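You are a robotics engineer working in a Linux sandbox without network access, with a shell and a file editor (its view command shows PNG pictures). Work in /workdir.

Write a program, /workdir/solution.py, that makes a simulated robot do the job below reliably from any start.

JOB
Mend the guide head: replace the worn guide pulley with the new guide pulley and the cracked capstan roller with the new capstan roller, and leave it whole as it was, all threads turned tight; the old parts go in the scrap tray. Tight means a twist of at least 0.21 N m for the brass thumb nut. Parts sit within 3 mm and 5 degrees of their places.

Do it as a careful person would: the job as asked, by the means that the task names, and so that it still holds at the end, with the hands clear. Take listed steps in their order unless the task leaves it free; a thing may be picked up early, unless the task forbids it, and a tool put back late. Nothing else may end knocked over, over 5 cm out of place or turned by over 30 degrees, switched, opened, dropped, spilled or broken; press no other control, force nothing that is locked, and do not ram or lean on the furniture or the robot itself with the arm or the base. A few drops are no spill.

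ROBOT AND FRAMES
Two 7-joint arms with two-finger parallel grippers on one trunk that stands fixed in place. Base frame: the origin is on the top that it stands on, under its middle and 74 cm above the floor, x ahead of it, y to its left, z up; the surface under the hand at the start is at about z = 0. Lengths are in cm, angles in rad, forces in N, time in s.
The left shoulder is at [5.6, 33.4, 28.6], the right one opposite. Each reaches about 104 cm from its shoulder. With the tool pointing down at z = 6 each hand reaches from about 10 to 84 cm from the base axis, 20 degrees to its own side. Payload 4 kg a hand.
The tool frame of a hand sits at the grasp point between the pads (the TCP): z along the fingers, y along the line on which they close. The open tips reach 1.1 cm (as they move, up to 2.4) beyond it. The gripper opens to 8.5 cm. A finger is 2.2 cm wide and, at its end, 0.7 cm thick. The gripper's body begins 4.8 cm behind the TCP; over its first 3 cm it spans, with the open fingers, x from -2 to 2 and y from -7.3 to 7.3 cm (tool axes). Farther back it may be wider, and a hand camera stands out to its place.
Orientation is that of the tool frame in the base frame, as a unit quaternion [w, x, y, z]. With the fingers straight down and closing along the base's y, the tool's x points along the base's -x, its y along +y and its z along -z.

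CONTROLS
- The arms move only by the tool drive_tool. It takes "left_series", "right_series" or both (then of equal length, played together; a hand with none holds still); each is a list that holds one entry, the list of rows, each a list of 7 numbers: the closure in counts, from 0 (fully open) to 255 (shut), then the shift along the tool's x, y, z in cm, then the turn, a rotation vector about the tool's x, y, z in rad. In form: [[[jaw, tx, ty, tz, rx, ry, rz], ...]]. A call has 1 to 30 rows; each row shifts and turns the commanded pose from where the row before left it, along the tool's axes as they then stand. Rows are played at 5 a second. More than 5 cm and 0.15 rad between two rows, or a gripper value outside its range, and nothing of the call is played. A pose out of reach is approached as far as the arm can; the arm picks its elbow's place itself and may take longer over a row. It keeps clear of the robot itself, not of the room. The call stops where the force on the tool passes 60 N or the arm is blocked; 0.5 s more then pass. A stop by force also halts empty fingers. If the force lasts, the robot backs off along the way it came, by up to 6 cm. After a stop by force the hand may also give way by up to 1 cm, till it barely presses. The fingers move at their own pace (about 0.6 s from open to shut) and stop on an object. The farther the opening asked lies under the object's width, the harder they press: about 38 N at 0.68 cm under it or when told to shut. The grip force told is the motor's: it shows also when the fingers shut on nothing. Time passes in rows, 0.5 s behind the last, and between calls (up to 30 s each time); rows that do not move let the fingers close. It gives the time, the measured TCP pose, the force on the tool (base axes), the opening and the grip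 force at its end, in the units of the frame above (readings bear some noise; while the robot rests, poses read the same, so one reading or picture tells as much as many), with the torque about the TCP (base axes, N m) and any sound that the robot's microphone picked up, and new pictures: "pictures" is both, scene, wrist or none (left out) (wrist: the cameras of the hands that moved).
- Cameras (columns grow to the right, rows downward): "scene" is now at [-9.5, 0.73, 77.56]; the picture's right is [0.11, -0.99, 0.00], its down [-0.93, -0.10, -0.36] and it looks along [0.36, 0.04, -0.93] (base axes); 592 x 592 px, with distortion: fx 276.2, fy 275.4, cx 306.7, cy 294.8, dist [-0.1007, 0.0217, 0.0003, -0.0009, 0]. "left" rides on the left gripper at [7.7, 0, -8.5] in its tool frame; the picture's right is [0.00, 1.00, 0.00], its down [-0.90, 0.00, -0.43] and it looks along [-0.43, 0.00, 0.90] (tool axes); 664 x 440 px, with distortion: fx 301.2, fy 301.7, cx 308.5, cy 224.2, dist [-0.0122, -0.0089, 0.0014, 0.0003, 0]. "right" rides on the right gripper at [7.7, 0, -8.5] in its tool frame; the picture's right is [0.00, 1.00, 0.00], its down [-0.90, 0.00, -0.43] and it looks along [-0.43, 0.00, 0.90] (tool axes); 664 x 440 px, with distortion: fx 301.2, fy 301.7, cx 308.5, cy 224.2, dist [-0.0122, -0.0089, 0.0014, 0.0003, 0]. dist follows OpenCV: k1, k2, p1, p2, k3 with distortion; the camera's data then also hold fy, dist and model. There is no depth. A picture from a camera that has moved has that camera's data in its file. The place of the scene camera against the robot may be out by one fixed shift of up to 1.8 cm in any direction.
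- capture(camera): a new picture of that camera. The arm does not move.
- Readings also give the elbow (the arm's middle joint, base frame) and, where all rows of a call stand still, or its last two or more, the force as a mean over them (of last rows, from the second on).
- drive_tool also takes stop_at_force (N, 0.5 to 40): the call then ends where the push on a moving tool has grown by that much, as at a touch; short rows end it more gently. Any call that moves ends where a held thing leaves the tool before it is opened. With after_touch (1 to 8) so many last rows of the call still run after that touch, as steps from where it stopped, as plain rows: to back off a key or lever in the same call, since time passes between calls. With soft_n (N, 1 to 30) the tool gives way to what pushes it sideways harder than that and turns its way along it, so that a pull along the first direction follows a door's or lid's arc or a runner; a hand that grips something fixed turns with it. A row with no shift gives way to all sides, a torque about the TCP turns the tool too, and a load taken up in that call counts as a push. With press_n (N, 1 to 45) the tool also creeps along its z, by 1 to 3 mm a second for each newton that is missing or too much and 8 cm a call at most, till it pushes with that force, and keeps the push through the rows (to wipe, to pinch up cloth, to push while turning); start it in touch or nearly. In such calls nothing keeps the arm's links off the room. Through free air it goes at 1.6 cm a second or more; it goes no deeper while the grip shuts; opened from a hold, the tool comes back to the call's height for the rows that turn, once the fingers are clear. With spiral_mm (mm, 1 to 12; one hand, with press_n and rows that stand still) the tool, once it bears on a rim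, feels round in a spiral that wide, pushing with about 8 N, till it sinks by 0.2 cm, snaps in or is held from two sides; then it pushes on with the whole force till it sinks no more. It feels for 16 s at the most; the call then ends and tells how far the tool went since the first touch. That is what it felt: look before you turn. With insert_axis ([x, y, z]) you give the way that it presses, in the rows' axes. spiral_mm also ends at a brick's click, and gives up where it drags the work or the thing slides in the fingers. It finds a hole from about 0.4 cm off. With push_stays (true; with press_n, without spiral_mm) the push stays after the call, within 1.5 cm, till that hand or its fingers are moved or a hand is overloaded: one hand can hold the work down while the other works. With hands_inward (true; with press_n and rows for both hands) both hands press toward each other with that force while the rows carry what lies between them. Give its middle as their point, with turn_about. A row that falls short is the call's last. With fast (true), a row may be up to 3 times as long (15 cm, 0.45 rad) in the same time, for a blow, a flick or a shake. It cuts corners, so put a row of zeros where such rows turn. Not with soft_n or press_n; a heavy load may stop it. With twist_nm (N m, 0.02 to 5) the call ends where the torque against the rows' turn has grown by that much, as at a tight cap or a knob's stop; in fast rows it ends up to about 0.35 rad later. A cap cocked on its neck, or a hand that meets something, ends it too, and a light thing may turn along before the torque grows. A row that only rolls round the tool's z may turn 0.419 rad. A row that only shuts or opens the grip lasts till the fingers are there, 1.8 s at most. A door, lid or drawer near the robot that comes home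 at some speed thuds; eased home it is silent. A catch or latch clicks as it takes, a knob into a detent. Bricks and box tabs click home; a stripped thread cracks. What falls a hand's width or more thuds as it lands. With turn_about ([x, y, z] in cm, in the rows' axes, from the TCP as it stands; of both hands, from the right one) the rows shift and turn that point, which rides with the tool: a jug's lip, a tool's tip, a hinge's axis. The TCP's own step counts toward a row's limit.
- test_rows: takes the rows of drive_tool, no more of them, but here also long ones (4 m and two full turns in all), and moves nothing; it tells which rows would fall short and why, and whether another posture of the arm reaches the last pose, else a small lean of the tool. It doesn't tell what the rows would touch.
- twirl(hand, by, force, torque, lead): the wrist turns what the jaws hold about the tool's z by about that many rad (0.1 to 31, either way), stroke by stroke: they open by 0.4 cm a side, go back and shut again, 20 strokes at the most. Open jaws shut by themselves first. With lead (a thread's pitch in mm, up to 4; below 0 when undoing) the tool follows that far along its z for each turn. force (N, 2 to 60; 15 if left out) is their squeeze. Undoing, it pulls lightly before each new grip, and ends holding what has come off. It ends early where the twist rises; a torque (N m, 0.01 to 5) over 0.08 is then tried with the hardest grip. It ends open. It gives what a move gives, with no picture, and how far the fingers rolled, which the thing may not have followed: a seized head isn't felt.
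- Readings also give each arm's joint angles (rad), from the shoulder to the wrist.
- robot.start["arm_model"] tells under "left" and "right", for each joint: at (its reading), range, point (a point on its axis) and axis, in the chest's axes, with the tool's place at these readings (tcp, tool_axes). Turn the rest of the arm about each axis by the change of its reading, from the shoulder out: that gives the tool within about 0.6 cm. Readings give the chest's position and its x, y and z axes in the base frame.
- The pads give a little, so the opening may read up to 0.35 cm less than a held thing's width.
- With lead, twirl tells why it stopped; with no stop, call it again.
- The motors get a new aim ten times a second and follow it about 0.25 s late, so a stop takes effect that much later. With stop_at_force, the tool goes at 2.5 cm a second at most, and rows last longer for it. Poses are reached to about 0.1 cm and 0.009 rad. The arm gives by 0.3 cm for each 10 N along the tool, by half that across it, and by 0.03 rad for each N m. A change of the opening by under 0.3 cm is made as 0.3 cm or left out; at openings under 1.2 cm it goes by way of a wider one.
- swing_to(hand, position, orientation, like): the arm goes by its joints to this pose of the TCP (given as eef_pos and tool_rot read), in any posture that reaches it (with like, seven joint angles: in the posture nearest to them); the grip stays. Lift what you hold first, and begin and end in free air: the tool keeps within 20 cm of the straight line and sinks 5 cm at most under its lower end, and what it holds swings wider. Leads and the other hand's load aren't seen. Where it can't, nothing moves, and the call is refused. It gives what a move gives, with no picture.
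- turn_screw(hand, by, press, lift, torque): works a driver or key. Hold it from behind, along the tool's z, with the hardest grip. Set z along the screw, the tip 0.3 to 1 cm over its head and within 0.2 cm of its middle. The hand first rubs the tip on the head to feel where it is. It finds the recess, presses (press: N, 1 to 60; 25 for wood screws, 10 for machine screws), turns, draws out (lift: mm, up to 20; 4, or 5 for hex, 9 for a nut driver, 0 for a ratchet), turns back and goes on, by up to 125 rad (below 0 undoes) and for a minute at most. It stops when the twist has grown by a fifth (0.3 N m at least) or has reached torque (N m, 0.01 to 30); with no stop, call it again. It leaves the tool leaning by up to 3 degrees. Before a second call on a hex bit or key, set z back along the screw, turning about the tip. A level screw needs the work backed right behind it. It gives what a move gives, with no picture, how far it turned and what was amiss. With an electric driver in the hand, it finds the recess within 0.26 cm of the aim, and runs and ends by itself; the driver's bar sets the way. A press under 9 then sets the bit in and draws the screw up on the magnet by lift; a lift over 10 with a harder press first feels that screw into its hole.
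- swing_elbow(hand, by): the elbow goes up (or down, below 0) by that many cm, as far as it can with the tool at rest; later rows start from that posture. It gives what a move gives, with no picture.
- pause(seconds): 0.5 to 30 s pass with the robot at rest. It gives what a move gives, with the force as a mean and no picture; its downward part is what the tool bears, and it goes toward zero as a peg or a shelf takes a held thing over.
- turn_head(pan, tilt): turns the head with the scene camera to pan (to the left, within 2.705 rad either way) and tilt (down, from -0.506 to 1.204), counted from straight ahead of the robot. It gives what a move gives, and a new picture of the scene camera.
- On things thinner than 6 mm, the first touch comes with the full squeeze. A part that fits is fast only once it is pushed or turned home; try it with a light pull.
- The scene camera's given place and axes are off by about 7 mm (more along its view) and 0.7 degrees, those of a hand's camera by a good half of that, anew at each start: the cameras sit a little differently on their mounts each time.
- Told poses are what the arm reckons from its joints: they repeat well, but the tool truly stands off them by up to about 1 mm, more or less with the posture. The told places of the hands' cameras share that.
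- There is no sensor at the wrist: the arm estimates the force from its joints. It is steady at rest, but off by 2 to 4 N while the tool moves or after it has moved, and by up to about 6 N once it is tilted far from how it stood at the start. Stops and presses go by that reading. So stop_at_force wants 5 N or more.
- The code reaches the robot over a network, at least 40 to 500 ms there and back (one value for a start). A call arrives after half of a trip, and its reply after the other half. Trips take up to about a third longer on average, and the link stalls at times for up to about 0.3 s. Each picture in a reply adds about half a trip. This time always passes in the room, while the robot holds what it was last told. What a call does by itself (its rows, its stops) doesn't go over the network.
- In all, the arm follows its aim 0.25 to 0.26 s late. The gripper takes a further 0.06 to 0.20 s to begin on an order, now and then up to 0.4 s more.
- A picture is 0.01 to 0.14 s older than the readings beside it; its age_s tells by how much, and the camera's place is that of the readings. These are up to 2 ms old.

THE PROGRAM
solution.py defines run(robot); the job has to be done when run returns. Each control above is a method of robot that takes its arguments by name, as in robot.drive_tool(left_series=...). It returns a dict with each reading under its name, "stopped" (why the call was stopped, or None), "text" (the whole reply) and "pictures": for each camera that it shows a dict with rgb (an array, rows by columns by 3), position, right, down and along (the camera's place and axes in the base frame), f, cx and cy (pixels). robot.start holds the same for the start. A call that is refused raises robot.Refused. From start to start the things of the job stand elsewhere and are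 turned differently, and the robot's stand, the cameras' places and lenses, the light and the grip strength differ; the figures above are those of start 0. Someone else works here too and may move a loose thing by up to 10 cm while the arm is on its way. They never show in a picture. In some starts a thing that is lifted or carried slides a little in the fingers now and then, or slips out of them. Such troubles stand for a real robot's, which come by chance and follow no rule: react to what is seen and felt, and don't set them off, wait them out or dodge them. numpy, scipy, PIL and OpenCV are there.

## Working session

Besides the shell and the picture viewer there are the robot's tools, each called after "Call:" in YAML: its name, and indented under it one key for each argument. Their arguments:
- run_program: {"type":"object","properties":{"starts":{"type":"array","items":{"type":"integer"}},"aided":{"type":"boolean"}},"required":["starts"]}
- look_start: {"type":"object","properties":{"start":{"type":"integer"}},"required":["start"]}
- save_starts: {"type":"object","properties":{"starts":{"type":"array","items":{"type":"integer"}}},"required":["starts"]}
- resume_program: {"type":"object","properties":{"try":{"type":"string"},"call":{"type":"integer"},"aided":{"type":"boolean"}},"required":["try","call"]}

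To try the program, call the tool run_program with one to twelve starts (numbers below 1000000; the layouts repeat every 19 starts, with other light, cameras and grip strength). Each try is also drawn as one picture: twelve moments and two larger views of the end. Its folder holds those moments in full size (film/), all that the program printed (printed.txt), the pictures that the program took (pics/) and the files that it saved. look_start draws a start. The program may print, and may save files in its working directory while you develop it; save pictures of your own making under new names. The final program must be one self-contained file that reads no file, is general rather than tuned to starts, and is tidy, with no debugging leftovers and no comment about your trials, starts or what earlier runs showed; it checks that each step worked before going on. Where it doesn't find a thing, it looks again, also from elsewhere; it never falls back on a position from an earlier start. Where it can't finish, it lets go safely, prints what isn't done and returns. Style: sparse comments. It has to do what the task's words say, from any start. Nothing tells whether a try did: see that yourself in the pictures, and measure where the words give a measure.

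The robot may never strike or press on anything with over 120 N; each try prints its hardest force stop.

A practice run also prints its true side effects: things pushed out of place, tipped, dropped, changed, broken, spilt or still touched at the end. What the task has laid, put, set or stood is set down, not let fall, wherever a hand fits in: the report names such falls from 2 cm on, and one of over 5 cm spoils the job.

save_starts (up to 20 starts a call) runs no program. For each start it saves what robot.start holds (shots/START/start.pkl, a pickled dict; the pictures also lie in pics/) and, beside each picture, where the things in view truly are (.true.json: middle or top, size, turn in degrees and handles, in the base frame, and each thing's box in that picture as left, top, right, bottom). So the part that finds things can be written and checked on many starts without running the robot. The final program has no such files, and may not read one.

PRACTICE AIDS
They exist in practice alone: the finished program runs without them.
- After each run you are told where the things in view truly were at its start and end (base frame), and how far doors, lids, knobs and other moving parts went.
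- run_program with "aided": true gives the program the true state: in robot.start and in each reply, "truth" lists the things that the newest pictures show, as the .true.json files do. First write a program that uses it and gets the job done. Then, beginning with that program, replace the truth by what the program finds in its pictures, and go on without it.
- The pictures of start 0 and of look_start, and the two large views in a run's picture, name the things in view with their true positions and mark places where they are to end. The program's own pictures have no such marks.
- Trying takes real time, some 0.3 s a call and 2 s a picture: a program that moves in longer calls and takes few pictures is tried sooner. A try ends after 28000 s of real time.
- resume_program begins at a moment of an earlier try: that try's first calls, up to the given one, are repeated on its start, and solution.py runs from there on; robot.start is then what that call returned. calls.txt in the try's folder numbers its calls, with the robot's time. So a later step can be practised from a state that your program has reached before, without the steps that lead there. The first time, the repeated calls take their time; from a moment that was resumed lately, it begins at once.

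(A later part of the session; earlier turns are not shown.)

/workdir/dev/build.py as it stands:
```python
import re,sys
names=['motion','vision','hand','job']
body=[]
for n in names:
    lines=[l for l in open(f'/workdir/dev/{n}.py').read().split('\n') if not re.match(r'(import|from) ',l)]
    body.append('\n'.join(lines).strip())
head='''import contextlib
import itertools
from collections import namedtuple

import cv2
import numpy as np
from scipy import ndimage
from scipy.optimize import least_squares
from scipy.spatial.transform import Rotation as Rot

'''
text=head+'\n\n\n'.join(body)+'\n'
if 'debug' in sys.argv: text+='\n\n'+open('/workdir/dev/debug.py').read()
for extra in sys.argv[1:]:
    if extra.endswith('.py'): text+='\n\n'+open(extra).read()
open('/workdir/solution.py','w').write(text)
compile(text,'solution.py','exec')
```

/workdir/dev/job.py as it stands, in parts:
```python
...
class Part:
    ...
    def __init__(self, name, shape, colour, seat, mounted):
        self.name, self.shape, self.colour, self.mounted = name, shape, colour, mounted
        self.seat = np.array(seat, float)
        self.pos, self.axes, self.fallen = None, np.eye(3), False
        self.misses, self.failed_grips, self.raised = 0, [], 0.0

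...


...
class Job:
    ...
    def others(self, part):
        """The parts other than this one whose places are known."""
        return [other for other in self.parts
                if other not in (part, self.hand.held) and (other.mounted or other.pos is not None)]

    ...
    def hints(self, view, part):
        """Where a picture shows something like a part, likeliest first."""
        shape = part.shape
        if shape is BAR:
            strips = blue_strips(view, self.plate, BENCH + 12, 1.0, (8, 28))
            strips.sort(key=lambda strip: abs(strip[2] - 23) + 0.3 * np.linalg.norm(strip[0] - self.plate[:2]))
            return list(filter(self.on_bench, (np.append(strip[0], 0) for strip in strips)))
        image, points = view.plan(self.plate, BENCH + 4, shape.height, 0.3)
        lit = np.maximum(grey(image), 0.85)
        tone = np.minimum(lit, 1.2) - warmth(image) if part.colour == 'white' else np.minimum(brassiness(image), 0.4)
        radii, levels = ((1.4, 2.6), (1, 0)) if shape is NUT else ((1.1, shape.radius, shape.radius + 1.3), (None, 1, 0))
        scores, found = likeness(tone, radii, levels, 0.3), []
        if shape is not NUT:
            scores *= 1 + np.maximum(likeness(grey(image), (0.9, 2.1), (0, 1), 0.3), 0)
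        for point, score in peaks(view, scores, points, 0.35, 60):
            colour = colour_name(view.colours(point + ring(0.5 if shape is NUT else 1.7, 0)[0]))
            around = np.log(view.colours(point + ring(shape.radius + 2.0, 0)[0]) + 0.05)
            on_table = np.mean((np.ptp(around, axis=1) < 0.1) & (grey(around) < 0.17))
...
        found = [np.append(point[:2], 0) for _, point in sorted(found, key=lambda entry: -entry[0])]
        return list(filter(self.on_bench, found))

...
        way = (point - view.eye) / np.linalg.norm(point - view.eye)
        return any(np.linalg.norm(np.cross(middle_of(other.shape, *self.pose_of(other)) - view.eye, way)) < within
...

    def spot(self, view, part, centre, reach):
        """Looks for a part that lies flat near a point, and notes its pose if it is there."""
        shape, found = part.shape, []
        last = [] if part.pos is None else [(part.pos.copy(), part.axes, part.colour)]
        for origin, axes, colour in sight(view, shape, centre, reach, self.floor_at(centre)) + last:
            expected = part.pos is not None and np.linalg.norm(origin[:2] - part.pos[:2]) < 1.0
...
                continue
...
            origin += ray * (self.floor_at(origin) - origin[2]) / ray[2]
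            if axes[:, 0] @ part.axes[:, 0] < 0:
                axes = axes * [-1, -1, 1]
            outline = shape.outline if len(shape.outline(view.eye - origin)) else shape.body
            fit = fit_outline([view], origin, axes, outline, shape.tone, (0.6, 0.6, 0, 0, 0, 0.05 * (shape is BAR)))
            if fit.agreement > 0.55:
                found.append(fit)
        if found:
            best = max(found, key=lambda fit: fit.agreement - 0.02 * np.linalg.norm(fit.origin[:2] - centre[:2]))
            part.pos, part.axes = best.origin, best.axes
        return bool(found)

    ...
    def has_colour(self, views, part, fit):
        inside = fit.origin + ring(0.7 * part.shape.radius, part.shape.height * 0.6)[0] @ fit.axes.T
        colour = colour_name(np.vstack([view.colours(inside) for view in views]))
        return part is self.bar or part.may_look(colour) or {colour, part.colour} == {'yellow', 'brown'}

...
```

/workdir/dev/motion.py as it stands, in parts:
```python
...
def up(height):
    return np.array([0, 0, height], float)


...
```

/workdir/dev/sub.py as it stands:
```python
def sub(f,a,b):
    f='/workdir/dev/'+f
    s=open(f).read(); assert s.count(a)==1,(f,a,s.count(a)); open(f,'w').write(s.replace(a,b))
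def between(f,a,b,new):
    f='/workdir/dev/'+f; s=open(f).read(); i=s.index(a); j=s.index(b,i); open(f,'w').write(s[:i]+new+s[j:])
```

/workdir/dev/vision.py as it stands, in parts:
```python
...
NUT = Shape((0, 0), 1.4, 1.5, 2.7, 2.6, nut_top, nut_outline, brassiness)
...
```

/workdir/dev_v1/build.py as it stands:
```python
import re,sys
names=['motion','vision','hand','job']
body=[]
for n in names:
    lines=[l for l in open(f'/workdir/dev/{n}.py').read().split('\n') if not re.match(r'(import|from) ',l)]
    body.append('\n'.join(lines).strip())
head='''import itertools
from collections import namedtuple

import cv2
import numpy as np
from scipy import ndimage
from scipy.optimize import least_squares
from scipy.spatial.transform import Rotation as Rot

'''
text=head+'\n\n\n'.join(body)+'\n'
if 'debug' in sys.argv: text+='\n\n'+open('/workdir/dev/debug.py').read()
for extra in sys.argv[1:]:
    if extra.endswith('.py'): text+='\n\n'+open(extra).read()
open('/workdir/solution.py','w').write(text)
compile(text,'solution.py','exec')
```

Call:
resume_program:
  try: "035_start85"
  call: 429
  aided: true

```text
start 85: the program ran to its end; ended at 1183 s after 272 calls; force stops 0; side effects: none; picture: runs/037_start85/film.png
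truly, at the start (base frame, cm): guide pulley middle [30.5, 15.8, 2.3], turned -90.0 degrees; capstan roller middle [7.8, 8.1, 1.1], turned -2.0 degrees; guide pulley middle [41.9, 1.5, 1.1], turned -180.0 degrees; bridge bar middle [30.5, 10.0, 4.1], turned -90.0 degrees; brass thumb nut middle [30.5, 20.0, 5.3], turned -90.0 degrees; brass thumb nut middle [30.5, 0.0, 5.3], turned -90.0 degrees; worn guide pulley middle [30.5, 4.2, 2.3], turned -90.0 degrees; cracked capstan roller middle [30.5, 10.0, 2.3], turned -90.0 degrees; scrap tray top [31.0, 34.0, 0.4], turned -90.0 degrees; leaflet middle [58.4, 10.3, 13.3], turned -86.0 degrees; guide head plate middle [30.5, 10.0, 2.7], turned -90.0 degrees; clamp knob middle [34.0, 56.5, 1.0], turned 0.0 degrees; scrap tray middle [31.0, 34.0, 1.8], turned -90.0 degrees; unpolished connector middle [24.0, 52.1, 3.6], turned -90.0 degrees; brass collar middle [34.0, 65.5, 0.6], turned 0.0 degrees; leaflet middle [56.9, 80.0, 13.3], turned -90.0 degrees
truly, at the end (base frame, cm): guide pulley middle [30.9, 15.7, 2.3], turned -91.0 degrees; capstan roller middle [30.8, 9.9, 2.3], turned 28.0 degrees; guide pulley middle [30.8, 4.1, 2.3], turned -166.0 degrees; bridge bar middle [30.8, 10.0, 4.1], turned -90.0 degrees; brass thumb nut middle [30.9, 19.9, 5.3], turned 73.0 degrees; brass thumb nut middle [30.7, -0.1, 5.3], turned 53.0 degrees; worn guide pulley middle [28.3, 31.9, 1.5], turned -90.0 degrees; cracked capstan roller middle [33.6, 36.4, 1.5], turned -90.0 degrees; scrap tray top [31.0, 34.0, 0.4], turned -90.0 degrees; guide head plate middle [30.8, 9.9, 2.7], turned -91.0 degrees; scrap tray middle [31.0, 34.0, 1.8], turned -90.0 degrees; leaflet middle [58.4, 10.3, 13.3], turned -86.0 degrees; unpolished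 connector middle [24.0, 52.1, 3.6], turned -90.0 degrees; unpolished connector middle [24.0, 61.7, 3.6], turned -90.0 degrees; unpolished connector middle [24.0, 55.3, 3.6], turned -90.0 degrees; unpolished connector middle [24.0, 58.5, 3.6], turned -90.0 degrees
air [0.05, -0.04, 0.1, -0.08, 0.03, 0.0, 0.01, -0.07, -0.02, -0.02, -0.03, -0.1]
stroke -104/145/0.06 -108/141/-0.11 -112/137/-0.03 -116/133/-0.13 -120/129/-0.08 -124/125/-0.01 -128/121/-0.1 -132/117/0.06 -136/113/-0.13 -140/110/0.11 -144/108/-0.13 -148/104/0.04 -152/101/0.08 -156/98/-0.01 -160/95/0.22 -164/92/0.21 -168/89/0.24 -172/86/0.36 -176/86/0.14 -180/85/0.46 -184/85/0.18 -188/85/0.16 -192/85/0.23 -196/85/-0.09 -200/84/0.12
stroke -41/85/-0.04 -45/85/0.09 -49/85/0.12 -53/84/0.44 -57/84/0.16 -61/84/0.18 -65/83/0.15 -69/83/0.01 -73/83/0.25 -77/83/0.15 -81/83/0.13 -85/83/0.23 -89/82/0.3 -93/82/0.2 -97/82/-0.04 -101/82/0.23 -105/82/0.13 -109/82/0.01 -113/82/0.08 -117/81/0.22 -121/81/0.39 -125/81/0.14 -129/80/0.19 -133/80/0.09 -137/80/0.22
stroke -35/81/0.24 -39/80/0.31 -43/80/0.1 -47/80/-0.11 -51/80/-0.27 -55/80/0.25 -59/80/0.34 -63/80/-0.02 -67/79/-0.25 -71/79/0.28 -75/79/-0.08 -79/79/0.02 -83/79/-0.05 -87/79/0.16 -91/79/0.37 -95/78/0.16 -99/78/0.33 -103/78/0.14 -107/78/0.2 -111/78/-0.07 -115/78/0.11 -119/78/0.31 -123/77/0.47 -127/77/0.2 -131/77/0.07
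after tighten 75.0
after tighten 73.0
```

```bash
cd /workdir && grep -n "0.16, 0.38" dev/vision.py && grep -n "fell" dev/job.py && cat > /tmp/e.py <<'E'
from sub import *
sub('job.py','''        self.misses, self.failed_grips, self.raised = 0, [], 0.0
''','''        self.misses, self.failed_grips, self.raised = 0, [], 0.0

    def may_look(self, colour):
        """Brass takes on the hue of what it mirrors."""
        return colour == self.colour or (self.shape is NUT and colour in ('orange', 'brown'))
''')
sub('job.py','''            if colour == part.colour and not self.belongs_to_other(view, point, part, 2.0):
                found.append((score + on_table - 0.004 * np.linalg.norm(point[:2] - self.plate[:2]), point))
''','''            if part.may_look(colour) and not self.belongs_to_other(view, point, part, colour, 2.0):
                doubt = 0.2 * (colour != part.colour) + 0.004 * np.linalg.norm(point[:2] - self.plate[:2])
                found.append((score + on_table - doubt, point))
''')
sub('job.py','''    def belongs_to_other(self, view, point, part, within):
        """Tells whether a known part of the same colour lies on the line of sight to a point."""
''','''    def belongs_to_other(self, view, point, part, colour, within):
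        """Tells whether a known part of the colour sought or seen lies on the line of sight to a point."""
''')
sub('job.py',"for other in self.others(part) if other.colour == part.colour)","for other in self.others(part) if other.colour in (part.colour, colour))")
sub('job.py','''            if not (colour == part.colour or expected) or self.belongs_to_other(view, origin + up(shape.height), part, 1.5):
                continue
            ray = view.eye - origin - up(shape.height)
''','''            top = origin + up(shape.height)
            if not (part.may_look(colour) or expected) or self.belongs_to_other(view, top, part, colour, 1.5):
                continue
            ray = view.eye - top
''')
sub('job.py',"return part is self.bar or colour == part.colour or {colour","return part is self.bar or part.may_look(colour) or {colour")
E
dev/py /tmp/e.py; cat dev/stress.py; cat /tmp/ex.py; grep -n "RECOVER" runs/035_start77/log.txt | head -2
echo "RESUME=('035_start77', 264)" > /tmp/ex_r.py; python3 dev/build.py debug /tmp/ex_r.py
```

```text
12:SCREW_RINGS = (0.16, 0.38, 0.62), (0, 1, 0)
700:        hand, shape, fell = self.use(self.worker), part.shape, part.fallen
705:                if fell:
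def run(robot):
    job = _make(robot); Job.recover(job)
    rng = np.random.default_rng(SEED)
    for k, name in enumerate(WHICH):
        part = job.nuts[int(name[3])] if name.startswith('nut') else getattr(job, name)
        try:
            def get(part):
                job.take(part)
                if not job.can_work(): job.put_aside(); job.take(part)
            job.persist(get, part, tries=5)
        except Trouble:
            print('FAILED', name); job.recover(); continue
        hand = job.hand
        try:
            for _ in range(20):
                spot = np.append(job.plate[:2] + rng.uniform(-1, 1, 2) * SPREAD + CENTRE, 10 + 2 * (name == 'bar'))
                lean = rng.uniform(*LEAN) * DEG * (0.3 if name == 'bar' else 1); yaw = job.plate[2] + rng.uniform(-0.7, 0.7)
                if hand.reaches(hand.route(spot, yaw, lean)): break
            hand.travel(spot, yaw, lean)
            if name == 'bar': hand.shift(hand.aim, hand.aim_rot @ turned([rng.uniform(-0.6, 0.6), 0, 0]))
            hand.held = None; hand.set_jaws(jaw_for(part.shape.width + 2.5))
            part.pos, part.fallen = np.append(hand.pos[:2], 0), True
            hand.shift(hand.aim, tool_axes(hand.attitude()[0])); job.robot.pause(seconds=3)
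        except Trouble as t:
            print('TEST', t); job.withdraw()
        job.log('RECOVER', 'DROPPED', k, name, hand.pos, lean / DEG)
        try: job.persist(get, part, tries=4); job.log('GOT', k)
        except Trouble: print('FAILED', name); job.recover(); continue
        if WHICH[k + 1:k + 2] != [name]: job.persist(job.put_aside)
    job.withdraw()
RESUME=('031_start75', 199)
110:[264 497s] RECOVER
112:[281 518s] RECOVER
```

Call:
resume_program:
  try: "035_start77"
  call: 264
  aided: true

```text
start 77: the program ran to its end; ended at 942 s after 254 calls; force stops 0; side effects: none; picture: runs/038_start77/film.png
truly, at the start (base frame, cm): guide pulley middle [30.5, 15.8, 2.3], turned -90.0 degrees; capstan roller middle [28.2, -24.4, 1.1], turned -176.0 degrees; guide pulley middle [16.7, -15.9, 1.1], turned 55.0 degrees; bridge bar middle [30.5, 10.0, 4.1], turned -90.0 degrees; brass thumb nut middle [30.5, 20.0, 5.3], turned -90.0 degrees; brass thumb nut middle [30.5, 0.0, 5.3], turned -90.0 degrees; worn guide pulley middle [30.5, 4.2, 2.3], turned -90.0 degrees; cracked capstan roller middle [30.5, 10.0, 2.3], turned -90.0 degrees; scrap tray top [31.0, 34.0, 0.4], turned -90.0 degrees; leaflet middle [60.5, 2.3, 13.3], turned -78.0 degrees; guide head plate middle [30.5, 10.0, 2.7], turned -90.0 degrees; clamp knob middle [34.0, 56.5, 1.0], turned 0.0 degrees; scrap tray middle [31.0, 34.0, 1.8], turned -90.0 degrees; unpolished connector middle [24.0, 52.1, 3.6], turned -90.0 degrees; unpolished connector middle [24.0, 55.3, 3.6], turned -90.0 degrees; unpolished connector middle [24.0, 58.5, 3.6], turned -90.0 degrees
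truly, at the end (base frame, cm): guide pulley middle [31.1, 15.4, 2.3], turned -91.0 degrees; capstan roller middle [31.1, 9.6, 2.3], turned -110.0 degrees; guide pulley middle [31.1, 3.8, 2.3], turned 55.0 degrees; bridge bar middle [31.1, 9.6, 4.1], turned -90.0 degrees; brass thumb nut middle [31.1, 19.6, 5.3], turned 73.0 degrees; brass thumb nut middle [31.1, -0.4, 5.3], turned 52.0 degrees; worn guide pulley middle [28.2, 31.8, 1.5], turned -89.0 degrees; cracked capstan roller middle [33.6, 36.3, 1.5], turned -91.0 degrees; scrap tray top [31.0, 34.0, 0.4], turned -90.0 degrees; unpolished connector middle [24.0, 64.9, 3.6], turned -90.0 degrees; unpolished connector middle [24.0, 61.7, 3.6], turned -90.0 degrees; unpolished connector middle [24.0, 58.5, 3.6], turned -90.0 degrees; brass collar middle [34.0, 65.5, 0.6], turned 0.0 degrees; unpolished connector middle [24.0, 55.3, 3.6], turned -90.0 degrees; clamp knob middle [34.0, 56.5, 1.0], turned 0.0 degrees; unpolished connector middle [24.0, 52.1, 3.6], turned -90.0 degrees
The guide head is mended.
```

```bash
cd /workdir && python3 dev/build.py debug && grep -n "^RESUME" solution.py
```

```text
1693:RESUME = None
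```

Call:
run_program:
  starts: [88,89,90,91,92,93,94,95,96,97,98,82]
  aided: true

```text
start 88: the program ran to its end; ended at 975 s after 443 calls; force stops 0; side effects: none; picture: runs/039_start88/film.png
truly, at the start (base frame, cm): guide pulley middle [30.5, 20.8, 2.3], turned -90.0 degrees; capstan roller middle [41.2, 9.0, 1.1], turned 139.0 degrees; guide pulley middle [18.9, -1.2, 1.1], turned -128.0 degrees; bridge bar middle [30.5, 15.0, 4.1], turned -90.0 degrees; brass thumb nut middle [30.5, 25.0, 5.3], turned -90.0 degrees; brass thumb nut middle [30.5, 5.0, 5.3], turned -90.0 degrees; worn guide pulley middle [30.5, 9.2, 2.3], turned -90.0 degrees; cracked capstan roller middle [30.5, 15.0, 2.3], turned -90.0 degrees; scrap tray top [31.0, 39.0, 0.4], turned -90.0 degrees; clamp knob middle [34.0, 61.5, 1.0], turned 0.0 degrees; brass collar middle [34.0, 70.5, 0.6], turned 0.0 degrees; leaflet middle [56.9, 8.7, 13.3], turned -89.0 degrees; unpolished connector middle [24.0, 57.1, 3.6], turned -90.0 degrees; guide head plate middle [30.5, 15.0, 2.7], turned -90.0 degrees; scrap tray middle [31.0, 39.0, 1.8], turned -90.0 degrees; leaflet middle [56.9, 85.0, 13.3], turned -90.0 degrees
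truly, at the end (base frame, cm): guide pulley middle [30.8, 20.9, 2.3], turned -90.0 degrees; capstan roller middle [30.8, 15.0, 2.3], turned 49.0 degrees; guide pulley middle [30.8, 9.3, 2.3], turned -158.0 degrees; bridge bar middle [30.8, 15.1, 4.1], turned -90.0 degrees; brass thumb nut middle [30.8, 25.0, 5.3], turned 85.0 degrees; brass thumb nut middle [30.7, 5.0, 5.3], turned 64.0 degrees; worn guide pulley middle [28.3, 37.0, 1.5], turned -90.0 degrees; cracked capstan roller middle [33.6, 41.2, 1.5], turned -91.0 degrees; scrap tray top [31.0, 39.0, 0.4], turned -90.0 degrees; unpolished connector middle [24.0, 63.5, 3.6], turned -90.0 degrees; unpolished connector middle [24.0, 60.3, 3.6], turned -90.0 degrees; clamp knob middle [34.0, 61.5, 1.0], turned 0.0 degrees; unpolished connector middle [24.0, 57.1, 3.6], turned -90.0 degrees; brass collar middle [34.0, 70.5, 0.6], turned 0.0 degrees; eight-way polishing jig middle [30.5, 85.0, 5.6], turned -90.0 degrees; leaflet middle [56.9, 85.0, 13.3], turned -90.0 degrees
The guide head is mended.

start 89: the program ran to its end; ended at 955 s after 498 calls; force stops 0; side effects: none; picture: runs/039_start89/film.png
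truly, at the start (base frame, cm): guide pulley middle [25.5, 5.8, 2.3], turned -90.0 degrees; capstan roller middle [26.7, -19.8, 1.1], turned 139.0 degrees; guide pulley middle [16.0, -22.7, 1.1], turned 14.0 degrees; bridge bar middle [25.5, 0.0, 4.1], turned -90.0 degrees; brass thumb nut middle [25.5, 10.0, 5.3], turned -90.0 degrees; brass thumb nut middle [25.5, -10.0, 5.3], turned -90.0 degrees; worn guide pulley middle [25.5, -5.8, 2.3], turned -90.0 degrees; cracked capstan roller middle [25.5, 0.0, 2.3], turned -90.0 degrees; scrap tray top [26.0, 24.0, 0.4], turned -90.0 degrees; leaflet middle [52.6, -10.8, 13.3], turned -78.0 degrees; scrap tray middle [26.0, 24.0, 1.8], turned -90.0 degrees; guide head plate middle [25.5, 0.0, 2.7], turned -90.0 degrees; clamp knob middle [29.0, 46.5, 1.0], turned 0.0 degrees; unpolished connector middle [19.0, 42.1, 3.6], turned -90.0 degrees
truly, at the end (base frame, cm): guide pulley middle [25.7, 5.5, 2.3], turned -90.0 degrees; capstan roller middle [25.7, -0.3, 2.3], turned 154.0 degrees; guide pulley middle [25.7, -6.1, 2.3], turned -21.0 degrees; bridge bar middle [25.7, -0.3, 4.1], turned -90.0 degrees; brass thumb nut middle [25.7, 9.7, 5.3], turned 74.0 degrees; brass thumb nut middle [25.6, -10.3, 5.3], turned -32.0 degrees; worn guide pulley middle [23.4, 21.9, 1.5], turned -90.0 degrees; cracked capstan roller middle [28.7, 26.3, 1.5], turned -90.0 degrees; scrap tray top [26.0, 24.0, 0.4], turned -90.0 degrees; leaflet middle [51.9, 70.0, 13.3], turned -90.0 degrees; eight-way polishing jig middle [25.5, 70.0, 5.6], turned -90.0 degrees; brass collar middle [29.0, 55.5, 0.6], turned 0.0 degrees; clamp knob middle [29.0, 46.5, 1.0], turned 0.0 degrees; unpolished connector middle [19.0, 42.1, 3.6], turned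 -90.0 degrees; unpolished connector middle [19.0, 88.3, 3.6], turned -90.0 degrees
mount new guide pulley: it is not where it was seen
The guide head is mended.

start 90: the program ran to its end; ended at 1033 s after 495 calls; force stops 0; side effects: none; picture: runs/039_start90/film.png
truly, at the start (base frame, cm): guide pulley middle [25.5, 20.8, 2.3], turned -90.0 degrees; capstan roller middle [13.2, 10.5, 1.1], turned -45.0 degrees; guide pulley middle [35.0, 18.5, 1.1], turned -158.0 degrees; bridge bar middle [25.5, 15.0, 4.1], turned -90.0 degrees; brass thumb nut middle [25.5, 25.0, 5.3], turned -90.0 degrees; brass thumb nut middle [25.5, 5.0, 5.3], turned -90.0 degrees; worn guide pulley middle [25.5, 9.2, 2.3], turned -90.0 degrees; cracked capstan roller middle [25.5, 15.0, 2.3], turned -90.0 degrees; scrap tray top [26.0, 39.0, 0.4], turned -90.0 degrees; leaflet middle [54.0, 10.9, 13.3], turned -81.0 degrees; guide head plate middle [25.5, 15.0, 2.7], turned -90.0 degrees; clamp knob middle [29.0, 61.5, 1.0], turned 0.0 degrees; brass collar middle [29.0, 70.5, 0.6], turned 0.0 degrees; leaflet middle [51.9, 85.0, 13.3], turned -90.0 degrees; eight-way polishing jig middle [25.5, 85.0, 5.6], turned -90.0 degrees; scrap tray middle [26.0, 39.0, 1.8], turned -90.0 degrees
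truly, at the end (base frame, cm): guide pulley middle [26.8, 20.3, 2.3], turned -98.0 degrees; capstan roller middle [26.1, 14.6, 2.3], turned -50.0 degrees; guide pulley middle [25.4, 8.8, 2.3], turned -89.0 degrees; bridge bar middle [26.1, 14.6, 4.1], turned -97.0 degrees; brass thumb nut middle [27.3, 24.5, 5.3], turned -53.0 degrees; brass thumb nut middle [24.9, 4.7, 5.3], turned 63.0 degrees; worn guide pulley middle [23.3, 36.9, 1.5], turned -90.0 degrees; cracked capstan roller middle [28.6, 41.2, 1.5], turned -89.0 degrees; scrap tray top [26.0, 39.0, 0.4], turned -90.0 degrees; clamp knob middle [29.0, 61.5, 1.0], turned 0.0 degrees; brass collar middle [29.0, 70.5, 0.6], turned 0.0 degrees; leaflet middle [51.9, 85.0, 13.3], turned -90.0 degrees; eight-way polishing jig middle [25.5, 85.0, 5.6], turned -90.0 degrees
screw_on brass thumb nut: the thread did not catch
screw_on brass thumb nut: it is not where it was seen
The guide head is mended.

start 91: the program ran to its end; ended at 898 s after 442 calls; force stops 0; side effects: none; picture: runs/039_start91/film.png
truly, at the start (base frame, cm): guide pulley middle [30.5, 5.8, 2.3], turned -90.0 degrees; capstan roller middle [31.8, -28.9, 1.1], turned 126.0 degrees; guide pulley middle [40.1, 8.0, 1.1], turned 165.0 degrees; bridge bar middle [30.5, 0.0, 4.1], turned -90.0 degrees; brass thumb nut middle [30.5, 10.0, 5.3], turned -90.0 degrees; brass thumb nut middle [30.5, -10.0, 5.3], turned -90.0 degrees; worn guide pulley middle [30.5, -5.8, 2.3], turned -90.0 degrees; cracked capstan roller middle [30.5, 0.0, 2.3], turned -90.0 degrees; scrap tray top [31.0, 24.0, 0.4], turned -90.0 degrees; scrap tray middle [31.0, 24.0, 1.8], turned -90.0 degrees; clamp knob middle [34.0, 46.5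, 1.0], turned 0.0 degrees; leaflet middle [58.4, -8.9, 13.3], turned -93.0 degrees; unpolished connector middle [24.0, 42.1, 3.6], turned -90.0 degrees; guide head plate middle [30.5, 0.0, 2.7], turned -90.0 degrees; unpolished connector middle [24.0, 45.3, 3.6], turned -90.0 degrees; unpolished connector middle [24.0, 48.5, 3.6], turned -90.0 degrees
truly, at the end (base frame, cm): guide pulley middle [30.5, 5.4, 2.3], turned -89.0 degrees; capstan roller middle [30.5, -0.4, 2.3], turned 126.0 degrees; guide pulley middle [30.5, -6.2, 2.3], turned -120.0 degrees; bridge bar middle [30.5, -0.4, 4.1], turned -90.0 degrees; brass thumb nut middle [30.6, 9.6, 5.3], turned 66.0 degrees; brass thumb nut middle [30.5, -10.4, 5.3], turned 47.0 degrees; worn guide pulley middle [28.3, 21.9, 1.5], turned -90.0 degrees; cracked capstan roller middle [33.7, 26.2, 1.5], turned -90.0 degrees; scrap tray top [31.0, 24.0, 0.4], turned -90.0 degrees; eight-way polishing jig middle [30.5, 70.0, 5.6], turned -90.0 degrees; unpolished connector middle [24.0, 54.9, 3.6], turned -90.0 degrees; leaflet middle [56.9, 70.0, 13.3], turned -90.0 degrees; brass collar middle [34.0, 55.5, 0.6], turned 0.0 degrees; unpolished connector middle [24.0, 51.7, 3.6], turned -90.0 degrees; unpolished connector middle [24.0, 48.5, 3.6], turned -90.0 degrees; clamp knob middle [34.0, 46.5, 1.0], turned 0.0 degrees
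The guide head is mended.

start 92: the program ran to its end; ended at 832 s after 455 calls; force stops 0; side effects: none; picture: runs/039_start92/film.png
truly, at the start (base frame, cm): guide pulley middle [25.5, 20.8, 2.3], turned -90.0 degrees; capstan roller middle [14.4, 11.3, 1.1], turned 18.0 degrees; guide pulley middle [19.7, -4.3, 1.1], turned -32.0 degrees; bridge bar middle [25.5, 15.0, 4.1], turned -90.0 degrees; brass thumb nut middle [25.5, 25.0, 5.3], turned -90.0 degrees; brass thumb nut middle [25.5, 5.0, 5.3], turned -90.0 degrees; worn guide pulley middle [25.5, 9.2, 2.3], turned -90.0 degrees; cracked capstan roller middle [25.5, 15.0, 2.3], turned -90.0 degrees; scrap tray top [26.0, 39.0, 0.4], turned -90.0 degrees; leaflet middle [48.9, 23.4, 13.3], turned -93.0 degrees; guide head plate middle [25.5, 15.0, 2.7], turned -90.0 degrees; clamp knob middle [29.0, 61.5, 1.0], turned 0.0 degrees; scrap tray middle [26.0, 39.0, 1.8], turned -90.0 degrees; leaflet middle [51.9, 85.0, 13.3], turned -90.0 degrees; brass collar middle [29.0, 70.5, 0.6], turned 0.0 degrees
truly, at the end (base frame, cm): guide pulley middle [25.5, 20.3, 2.3], turned -90.0 degrees; capstan roller middle [25.5, 14.5, 2.3], turned 17.0 degrees; guide pulley middle [25.5, 8.7, 2.3], turned -106.0 degrees; bridge bar middle [25.5, 14.5, 4.1], turned -91.0 degrees; brass thumb nut middle [25.6, 24.5, 5.3], turned 85.0 degrees; brass thumb nut middle [25.5, 4.5, 5.3], turned 68.0 degrees; worn guide pulley middle [23.3, 36.9, 1.5], turned -90.0 degrees; cracked capstan roller middle [28.7, 41.2, 1.5], turned -90.0 degrees; scrap tray top [26.0, 39.0, 0.4], turned -90.0 degrees; clamp knob middle [29.0, 61.5, 1.0], turned 0.0 degrees; brass collar middle [29.0,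 70.5, 0.6], turned 0.0 degrees; leaflet middle [51.9, 85.0, 13.3], turned -90.0 degrees; eight-way polishing jig middle [25.5, 85.0, 5.6], turned -90.0 degrees
mount new guide pulley: it is not where it was seen
The guide head is mended.

start 93: the program ran to its end; ended at 896 s after 516 calls; force stops 0; side effects: none; picture: runs/039_start93/film.png
truly, at the start (base frame, cm): guide pulley middle [25.5, 5.8, 2.3], turned -90.0 degrees; capstan roller middle [15.7, 0.8, 1.1], turned -11.0 degrees; guide pulley middle [31.7, -20.7, 1.1], turned 172.0 degrees; bridge bar middle [25.5, 0.0, 4.1], turned -90.0 degrees; brass thumb nut middle [25.5, 10.0, 5.3], turned -90.0 degrees; brass thumb nut middle [25.5, -10.0, 5.3], turned -90.0 degrees; worn guide pulley middle [25.5, -5.8, 2.3], turned -90.0 degrees; cracked capstan roller middle [25.5, 0.0, 2.3], turned -90.0 degrees; scrap tray top [26.0, 24.0, 0.4], turned -90.0 degrees; leaflet middle [52.7, -10.7, 13.3], turned -88.0 degrees; scrap tray middle [26.0, 24.0, 1.8], turned -90.0 degrees; guide head plate middle [25.5, 0.0, 2.7], turned -90.0 degrees; clamp knob middle [29.0, 46.5, 1.0], turned 0.0 degrees; unpolished connector middle [19.0, 42.1, 3.6], turned -90.0 degrees; brass collar middle [29.0, 55.5, 0.6], turned 0.0 degrees
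truly, at the end (base frame, cm): guide pulley middle [25.5, 5.3, 2.3], turned -91.0 degrees; capstan roller middle [25.5, -0.5, 2.3], turned 63.0 degrees; guide pulley middle [25.5, -6.3, 2.3], turned 172.0 degrees; bridge bar middle [25.5, -0.5, 4.1], turned 90.0 degrees; brass thumb nut middle [25.5, 9.5, 5.3], turned 72.0 degrees; brass thumb nut middle [25.5, -10.5, 5.3], turned 70.0 degrees; worn guide pulley middle [23.0, 21.6, 1.5], turned -90.0 degrees; cracked capstan roller middle [28.6, 26.2, 1.5], turned -90.0 degrees; scrap tray top [26.0, 24.0, 0.4], turned -90.0 degrees; leaflet middle [51.9, 70.0, 13.3], turned -90.0 degrees; eight-way polishing jig middle [25.5, 70.0, 5.6], turned -90.0 degrees; brass collar middle [29.0, 55.5, 0.6], turned 0.0 degrees; clamp knob middle [29.0, 46.5, 1.0], turned 0.0 degrees; unpolished connector middle [19.0, 85.1, 3.6], turned -90.0 degrees; unpolished connector middle [19.0, 42.1, 3.6], turned -90.0 degrees; unpolished connector middle [19.0, 88.3, 3.6], turned -90.0 degrees
mount bridge bar: it is not where it was seen
mount bridge bar: it did not go home
The guide head is mended.

start 94: the program ran to its end; ended at 987 s after 546 calls; force stops 0; side effects: none; picture: runs/039_start94/film.png
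truly, at the start (base frame, cm): guide pulley middle [20.5, 5.8, 2.3], turned -90.0 degrees; capstan roller middle [4.9, -23.4, 1.1], turned 88.0 degrees; guide pulley middle [33.4, -3.0, 1.1], turned 127.0 degrees; bridge bar middle [20.5, 0.0, 4.1], turned -90.0 degrees; brass thumb nut middle [20.5, 10.0, 5.3], turned -90.0 degrees; brass thumb nut middle [20.5, -10.0, 5.3], turned -90.0 degrees; worn guide pulley middle [20.5, -5.8, 2.3], turned -90.0 degrees; cracked capstan roller middle [20.5, 0.0, 2.3], turned -90.0 degrees; scrap tray top [21.0, 24.0, 0.4], turned -90.0 degrees; leaflet middle [50.6, 2.1, 13.3], turned -94.0 degrees; guide head plate middle [20.5, 0.0, 2.7], turned -90.0 degrees; leaflet middle [46.9, 70.0, 13.3], turned -90.0 degrees; patching chart middle [79.1, -13.0, 13.3], turned 90.0 degrees; clamp knob middle [24.0, 46.5, 1.0], turned 0.0 degrees
truly, at the end (base frame, cm): guide pulley middle [20.6, 6.1, 2.3], turned -92.0 degrees; capstan roller middle [20.4, 0.2, 2.3], turned -65.0 degrees; guide pulley middle [20.2, -5.6, 2.3], turned 139.0 degrees; bridge bar middle [20.3, 0.3, 4.1], turned -92.0 degrees; brass thumb nut middle [20.7, 10.2, 5.3], turned 36.0 degrees; brass thumb nut middle [20.0, -9.8, 5.3], turned 52.0 degrees; worn guide pulley middle [18.3, 22.2, 1.5], turned -90.0 degrees; cracked capstan roller middle [23.8, 26.3, 1.5], turned -89.0 degrees; scrap tray top [21.0, 24.0, 0.4], turned -90.0 degrees; leaflet middle [46.9, 70.0, 13.3], turned -90.0 degrees; eight-way polishing jig middle [20.5, 70.0, 5.6], turned -90.0 degrees; brass collar middle [24.0, 55.5, 0.6], turned 0.0 degrees; clamp knob middle [24.0, 46.5, 1.0], turned 0.0 degrees; star clamp middle [25.0, 87.0, 1.7], turned -80.0 degrees; unpolished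 connector middle [14.0, 85.1, 3.6], turned -90.0 degrees
mount new capstan roller: it is not where it was seen
mount new capstan roller: it is not where it was seen
The guide head is mended.

start 95: the program ran to its end; ended at 1281 s after 639 calls; force stops 0; side effects: none; picture: runs/039_start95/film.png
truly, at the start (base frame, cm): guide pulley middle [30.5, 10.8, 2.3], turned -90.0 degrees; capstan roller middle [30.3, -11.5, 1.1], turned -94.0 degrees; guide pulley middle [44.6, -7.6, 1.1], turned 57.0 degrees; bridge bar middle [30.5, 5.0, 4.1], turned -90.0 degrees; brass thumb nut middle [30.5, 15.0, 5.3], turned -90.0 degrees; brass thumb nut middle [30.5, -5.0, 5.3], turned -90.0 degrees; worn guide pulley middle [30.5, -0.8, 2.3], turned -90.0 degrees; cracked capstan roller middle [30.5, 5.0, 2.3], turned -90.0 degrees; scrap tray top [31.0, 29.0, 0.4], turned -90.0 degrees; leaflet middle [61.6, 2.1, 13.3], turned -96.0 degrees; scrap tray middle [31.0, 29.0, 1.8], turned -90.0 degrees; guide head plate middle [30.5, 5.0, 2.7], turned -90.0 degrees; unpolished connector middle [24.0, 47.1, 3.6], turned -90.0 degrees; clamp knob middle [34.0, 51.5, 1.0], turned 0.0 degrees; unpolished connector middle [24.0, 50.3, 3.6], turned -90.0 degrees; unpolished connector middle [24.0, 53.5, 3.6], turned -90.0 degrees
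truly, at the end (base frame, cm): guide pulley middle [30.7, 10.7, 2.3], turned -91.0 degrees; capstan roller middle [30.5, 4.9, 2.3], turned -95.0 degrees; guide pulley middle [30.5, -0.9, 2.3], turned -18.0 degrees; bridge bar middle [30.6, 5.0, 4.1], turned -91.0 degrees; brass thumb nut middle [30.7, 14.9, 5.3], turned 98.0 degrees; brass thumb nut middle [30.4, -5.1, 5.3], turned 53.0 degrees; worn guide pulley middle [28.4, 26.9, 1.5], turned -90.0 degrees; cracked capstan roller middle [33.8, 31.2, 1.5], turned -90.0 degrees; scrap tray top [31.0, 29.0, 0.4], turned -90.0 degrees; unpolished connector middle [24.0, 59.9, 3.6], turned -90.0 degrees; unpolished connector middle [24.0, 56.7, 3.6], turned -90.0 degrees; eight-way polishing jig middle [30.5, 75.0, 5.6], turned -90.0 degrees; brass collar middle [34.0, 60.5, 0.6], turned 0.0 degrees; unpolished connector middle [24.0, 53.5, 3.6], turned -90.0 degrees; leaflet middle [56.9, 75.0, 13.3], turned -90.0 degrees; unpolished connector middle [24.0, 50.3, 3.6], turned -90.0 degrees
set_aside brass thumb nut: it slipped out of the fingers
set_aside brass thumb nut: it could not be laid flat
screw_on brass thumb nut: it is not where it was seen
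The guide head is mended.

start 96: the program ran to its end; ended at 988 s after 502 calls; force stops 0; side effects: none; picture: runs/039_start96/film.png
truly, at the start (base frame, cm): guide pulley middle [30.5, 15.8, 2.3], turned -90.0 degrees; capstan roller middle [28.2, -24.4, 1.1], turned -176.0 degrees; guide pulley middle [16.7, -15.9, 1.1], turned 55.0 degrees; bridge bar middle [30.5, 10.0, 4.1], turned -90.0 degrees; brass thumb nut middle [30.5, 20.0, 5.3], turned -90.0 degrees; brass thumb nut middle [30.5, 0.0, 5.3], turned -90.0 degrees; worn guide pulley middle [30.5, 4.2, 2.3], turned -90.0 degrees; cracked capstan roller middle [30.5, 10.0, 2.3], turned -90.0 degrees; scrap tray top [31.0, 34.0, 0.4], turned -90.0 degrees; guide head plate middle [30.5, 10.0, 2.7], turned -90.0 degrees; leaflet middle [60.5, 2.3, 13.3], turned -78.0 degrees; scrap tray middle [31.0, 34.0, 1.8], turned -90.0 degrees; clamp knob middle [34.0, 56.5, 1.0], turned 0.0 degrees; brass collar middle [34.0, 65.5, 0.6], turned 0.0 degrees; leaflet middle [56.9, 80.0, 13.3], turned -90.0 degrees
truly, at the end (base frame, cm): guide pulley middle [33.8, 15.5, 2.3], turned -105.0 degrees; capstan roller middle [32.3, 9.9, 2.3], turned 169.0 degrees; guide pulley middle [30.7, 4.3, 2.3], turned 10.0 degrees; bridge bar middle [32.3, 9.9, 4.1], turned -105.0 degrees; brass thumb nut middle [34.9, 19.5, 5.3], turned 84.0 degrees; brass thumb nut middle [29.6, 0.3, 5.3], turned 38.0 degrees; worn guide pulley middle [28.4, 31.7, 1.5], turned -90.0 degrees; cracked capstan roller middle [33.9, 36.1, 1.5], turned -90.0 degrees; scrap tray top [31.0, 34.0, 0.4], turned -90.0 degrees; unpolished connector middle [24.0, 61.7, 3.6], turned -90.0 degrees; unpolished connector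 middle [24.0, 58.5, 3.6], turned -90.0 degrees; brass collar middle [34.0, 65.5, 0.6], turned 0.0 degrees; unpolished connector middle [24.0, 55.3, 3.6], turned -90.0 degrees; clamp knob middle [34.0, 56.5, 1.0], turned 0.0 degrees; unpolished connector middle [24.0, 52.1, 3.6], turned -90.0 degrees; leaflet middle [56.9, 80.0, 13.3], turned -90.0 degrees
screw_on brass thumb nut: the thread did not catch
The guide head is mended.

start 97: the program ran to its end; ended at 874 s after 454 calls; force stops 0; side effects: none; picture: runs/039_start97/film.png
truly, at the start (base frame, cm): guide pulley middle [30.5, 15.8, 2.3], turned -90.0 degrees; capstan roller middle [29.3, -12.0, 1.1], turned -62.0 degrees; guide pulley middle [40.3, -11.8, 1.1], turned 30.0 degrees; bridge bar middle [30.5, 10.0, 4.1], turned -90.0 degrees; brass thumb nut middle [30.5, 20.0, 5.3], turned -90.0 degrees; brass thumb nut middle [30.5, 0.0, 5.3], turned -90.0 degrees; worn guide pulley middle [30.5, 4.2, 2.3], turned -90.0 degrees; cracked capstan roller middle [30.5, 10.0, 2.3], turned -90.0 degrees; scrap tray top [31.0, 34.0, 0.4], turned -90.0 degrees; guide head plate middle [30.5, 10.0, 2.7], turned -90.0 degrees; leaflet middle [54.2, 17.0, 13.3], turned -98.0 degrees; clamp knob middle [34.0, 56.5, 1.0], turned 0.0 degrees; scrap tray middle [31.0, 34.0, 1.8], turned -90.0 degrees; brass collar middle [34.0, 65.5, 0.6], turned 0.0 degrees; leaflet middle [56.9, 80.0, 13.3], turned -90.0 degrees
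truly, at the end (base frame, cm): guide pulley middle [30.5, 16.0, 2.3], turned -90.0 degrees; capstan roller middle [30.5, 10.2, 2.3], turned -63.0 degrees; guide pulley middle [30.6, 4.4, 2.3], turned 30.0 degrees; bridge bar middle [30.6, 10.2, 4.1], turned -90.0 degrees; brass thumb nut middle [30.5, 20.2, 5.3], turned 83.0 degrees; brass thumb nut middle [30.5, 0.2, 5.3], turned 64.0 degrees; worn guide pulley middle [28.2, 31.9, 1.5], turned -90.0 degrees; cracked capstan roller middle [33.7, 36.3, 1.5], turned -90.0 degrees; scrap tray top [31.0, 34.0, 0.4], turned -90.0 degrees; unpolished connector middle [24.0, 61.7, 3.6], turned -90.0 degrees; unpolished connector middle [24.0, 58.5, 3.6], turned -90.0 degrees; brass collar middle [34.0, 65.5, 0.6], turned 0.0 degrees; unpolished connector middle [24.0, 55.3, 3.6], turned -90.0 degrees; clamp knob middle [34.0, 56.5, 1.0], turned 0.0 degrees; unpolished connector middle [24.0, 52.1, 3.6], turned -90.0 degrees; eight-way polishing jig middle [30.5, 80.0, 5.6], turned -90.0 degrees
screw_on brass thumb nut: it is not where it was seen
The guide head is mended.

start 98: the program ran to its end; ended at 1139 s after 587 calls; force stops 0; side effects: none; picture: runs/039_start98/film.png
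truly, at the start (base frame, cm): guide pulley middle [30.5, 20.8, 2.3], turned -90.0 degrees; capstan roller middle [18.2, -4.0, 1.1], turned -36.0 degrees; guide pulley middle [18.1, -12.5, 1.1], turned -146.0 degrees; bridge bar middle [30.5, 15.0, 4.1], turned -90.0 degrees; brass thumb nut middle [30.5, 25.0, 5.3], turned -90.0 degrees; brass thumb nut middle [30.5, 5.0, 5.3], turned -90.0 degrees; worn guide pulley middle [30.5, 9.2, 2.3], turned -90.0 degrees; cracked capstan roller middle [30.5, 15.0, 2.3], turned -90.0 degrees; scrap tray top [31.0, 39.0, 0.4], turned -90.0 degrees; leaflet middle [55.7, 12.3, 13.3], turned -78.0 degrees; guide head plate middle [30.5, 15.0, 2.7], turned -90.0 degrees; scrap tray middle [31.0, 39.0, 1.8], turned -90.0 degrees; clamp knob middle [34.0, 61.5, 1.0], turned 0.0 degrees; unpolished connector middle [24.0, 57.1, 3.6], turned -90.0 degrees; unpolished connector middle [24.0, 60.3, 3.6], turned -90.0 degrees; unpolished connector middle [24.0, 63.5, 3.6], turned -90.0 degrees
truly, at the end (base frame, cm): guide pulley middle [30.6, 20.6, 2.3], turned -90.0 degrees; capstan roller middle [30.5, 14.8, 2.3], turned -51.0 degrees; guide pulley middle [30.6, 9.0, 2.3], turned -146.0 degrees; bridge bar middle [30.6, 14.9, 4.1], turned -90.0 degrees; brass thumb nut middle [30.6, 24.8, 5.3], turned 134.0 degrees; brass thumb nut middle [30.6, 4.8, 5.3], turned 61.0 degrees; worn guide pulley middle [28.3, 36.9, 1.5], turned -90.0 degrees; cracked capstan roller middle [33.8, 41.1, 1.5], turned -91.0 degrees; scrap tray top [31.0, 39.0, 0.4], turned -90.0 degrees; unpolished connector middle [24.0, 63.5, 3.6], turned -90.0 degrees; unpolished connector middle [24.0, 66.7, 3.6], turned -90.0 degrees; unpolished connector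 middle [24.0, 60.3, 3.6], turned -90.0 degrees; clamp knob middle [34.0, 61.5, 1.0], turned 0.0 degrees; unpolished connector middle [24.0, 57.1, 3.6], turned -90.0 degrees; brass collar middle [34.0, 70.5, 0.6], turned 0.0 degrees; leaflet middle [56.9, 85.0, 13.3], turned -90.0 degrees
set_aside brass thumb nut: it slipped out of the fingers
The guide head is mended.

start 82: the program ran to its end; ended at 971 s after 545 calls; force stops 0; side effects: none; picture: runs/039_start82/film.png
truly, at the start (base frame, cm): guide pulley middle [25.5, -4.2, 2.3], turned -90.0 degrees; capstan roller middle [22.6, -31.2, 1.1], turned -156.0 degrees; guide pulley middle [15.2, -1.3, 1.1], turned -133.0 degrees; bridge bar middle [25.5, -10.0, 4.1], turned -90.0 degrees; brass thumb nut middle [25.5, 0.0, 5.3], turned -90.0 degrees; brass thumb nut middle [25.5, -20.0, 5.3], turned -90.0 degrees; worn guide pulley middle [25.5, -15.8, 2.3], turned -90.0 degrees; cracked capstan roller middle [25.5, -10.0, 2.3], turned -90.0 degrees; scrap tray top [26.0, 14.0, 0.4], turned -90.0 degrees; leaflet middle [47.1, -21.0, 13.3], turned -98.0 degrees; scrap tray middle [26.0, 14.0, 1.8], turned -90.0 degrees; guide head plate middle [25.5, -10.0, 2.7], turned -90.0 degrees; clamp knob middle [29.0, 36.5, 1.0], turned 0.0 degrees; patching chart middle [84.1, -23.0, 13.3], turned 90.0 degrees
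truly, at the end (base frame, cm): guide pulley middle [25.7, -4.5, 2.3], turned -91.0 degrees; capstan roller middle [25.6, -10.4, 2.3], turned -92.0 degrees; guide pulley middle [25.4, -16.1, 2.3], turned -73.0 degrees; bridge bar middle [25.6, -10.3, 4.1], turned -91.0 degrees; brass thumb nut middle [25.8, -0.4, 5.3], turned 153.0 degrees; brass thumb nut middle [25.3, -20.3, 5.3], turned 24.0 degrees; worn guide pulley middle [23.5, 11.6, 1.5], turned -90.0 degrees; cracked capstan roller middle [28.7, 16.3, 1.5], turned -90.0 degrees; scrap tray top [26.0, 14.0, 0.4], turned -90.0 degrees; leaflet middle [51.9, 60.0, 13.3], turned -90.0 degrees; eight-way polishing jig middle [25.5, 60.0, 5.6], turned -90.0 degrees; star clamp middle [30.0, 77.0, 1.7], turned -80.0 degrees; brass collar middle [29.0, 45.5, 0.6], turned 0.0 degrees; unpolished connector middle [19.0, 41.7, 3.6], turned -90.0 degrees
screw_on brass thumb nut: it slipped out of the fingers
The guide head is mended.
```

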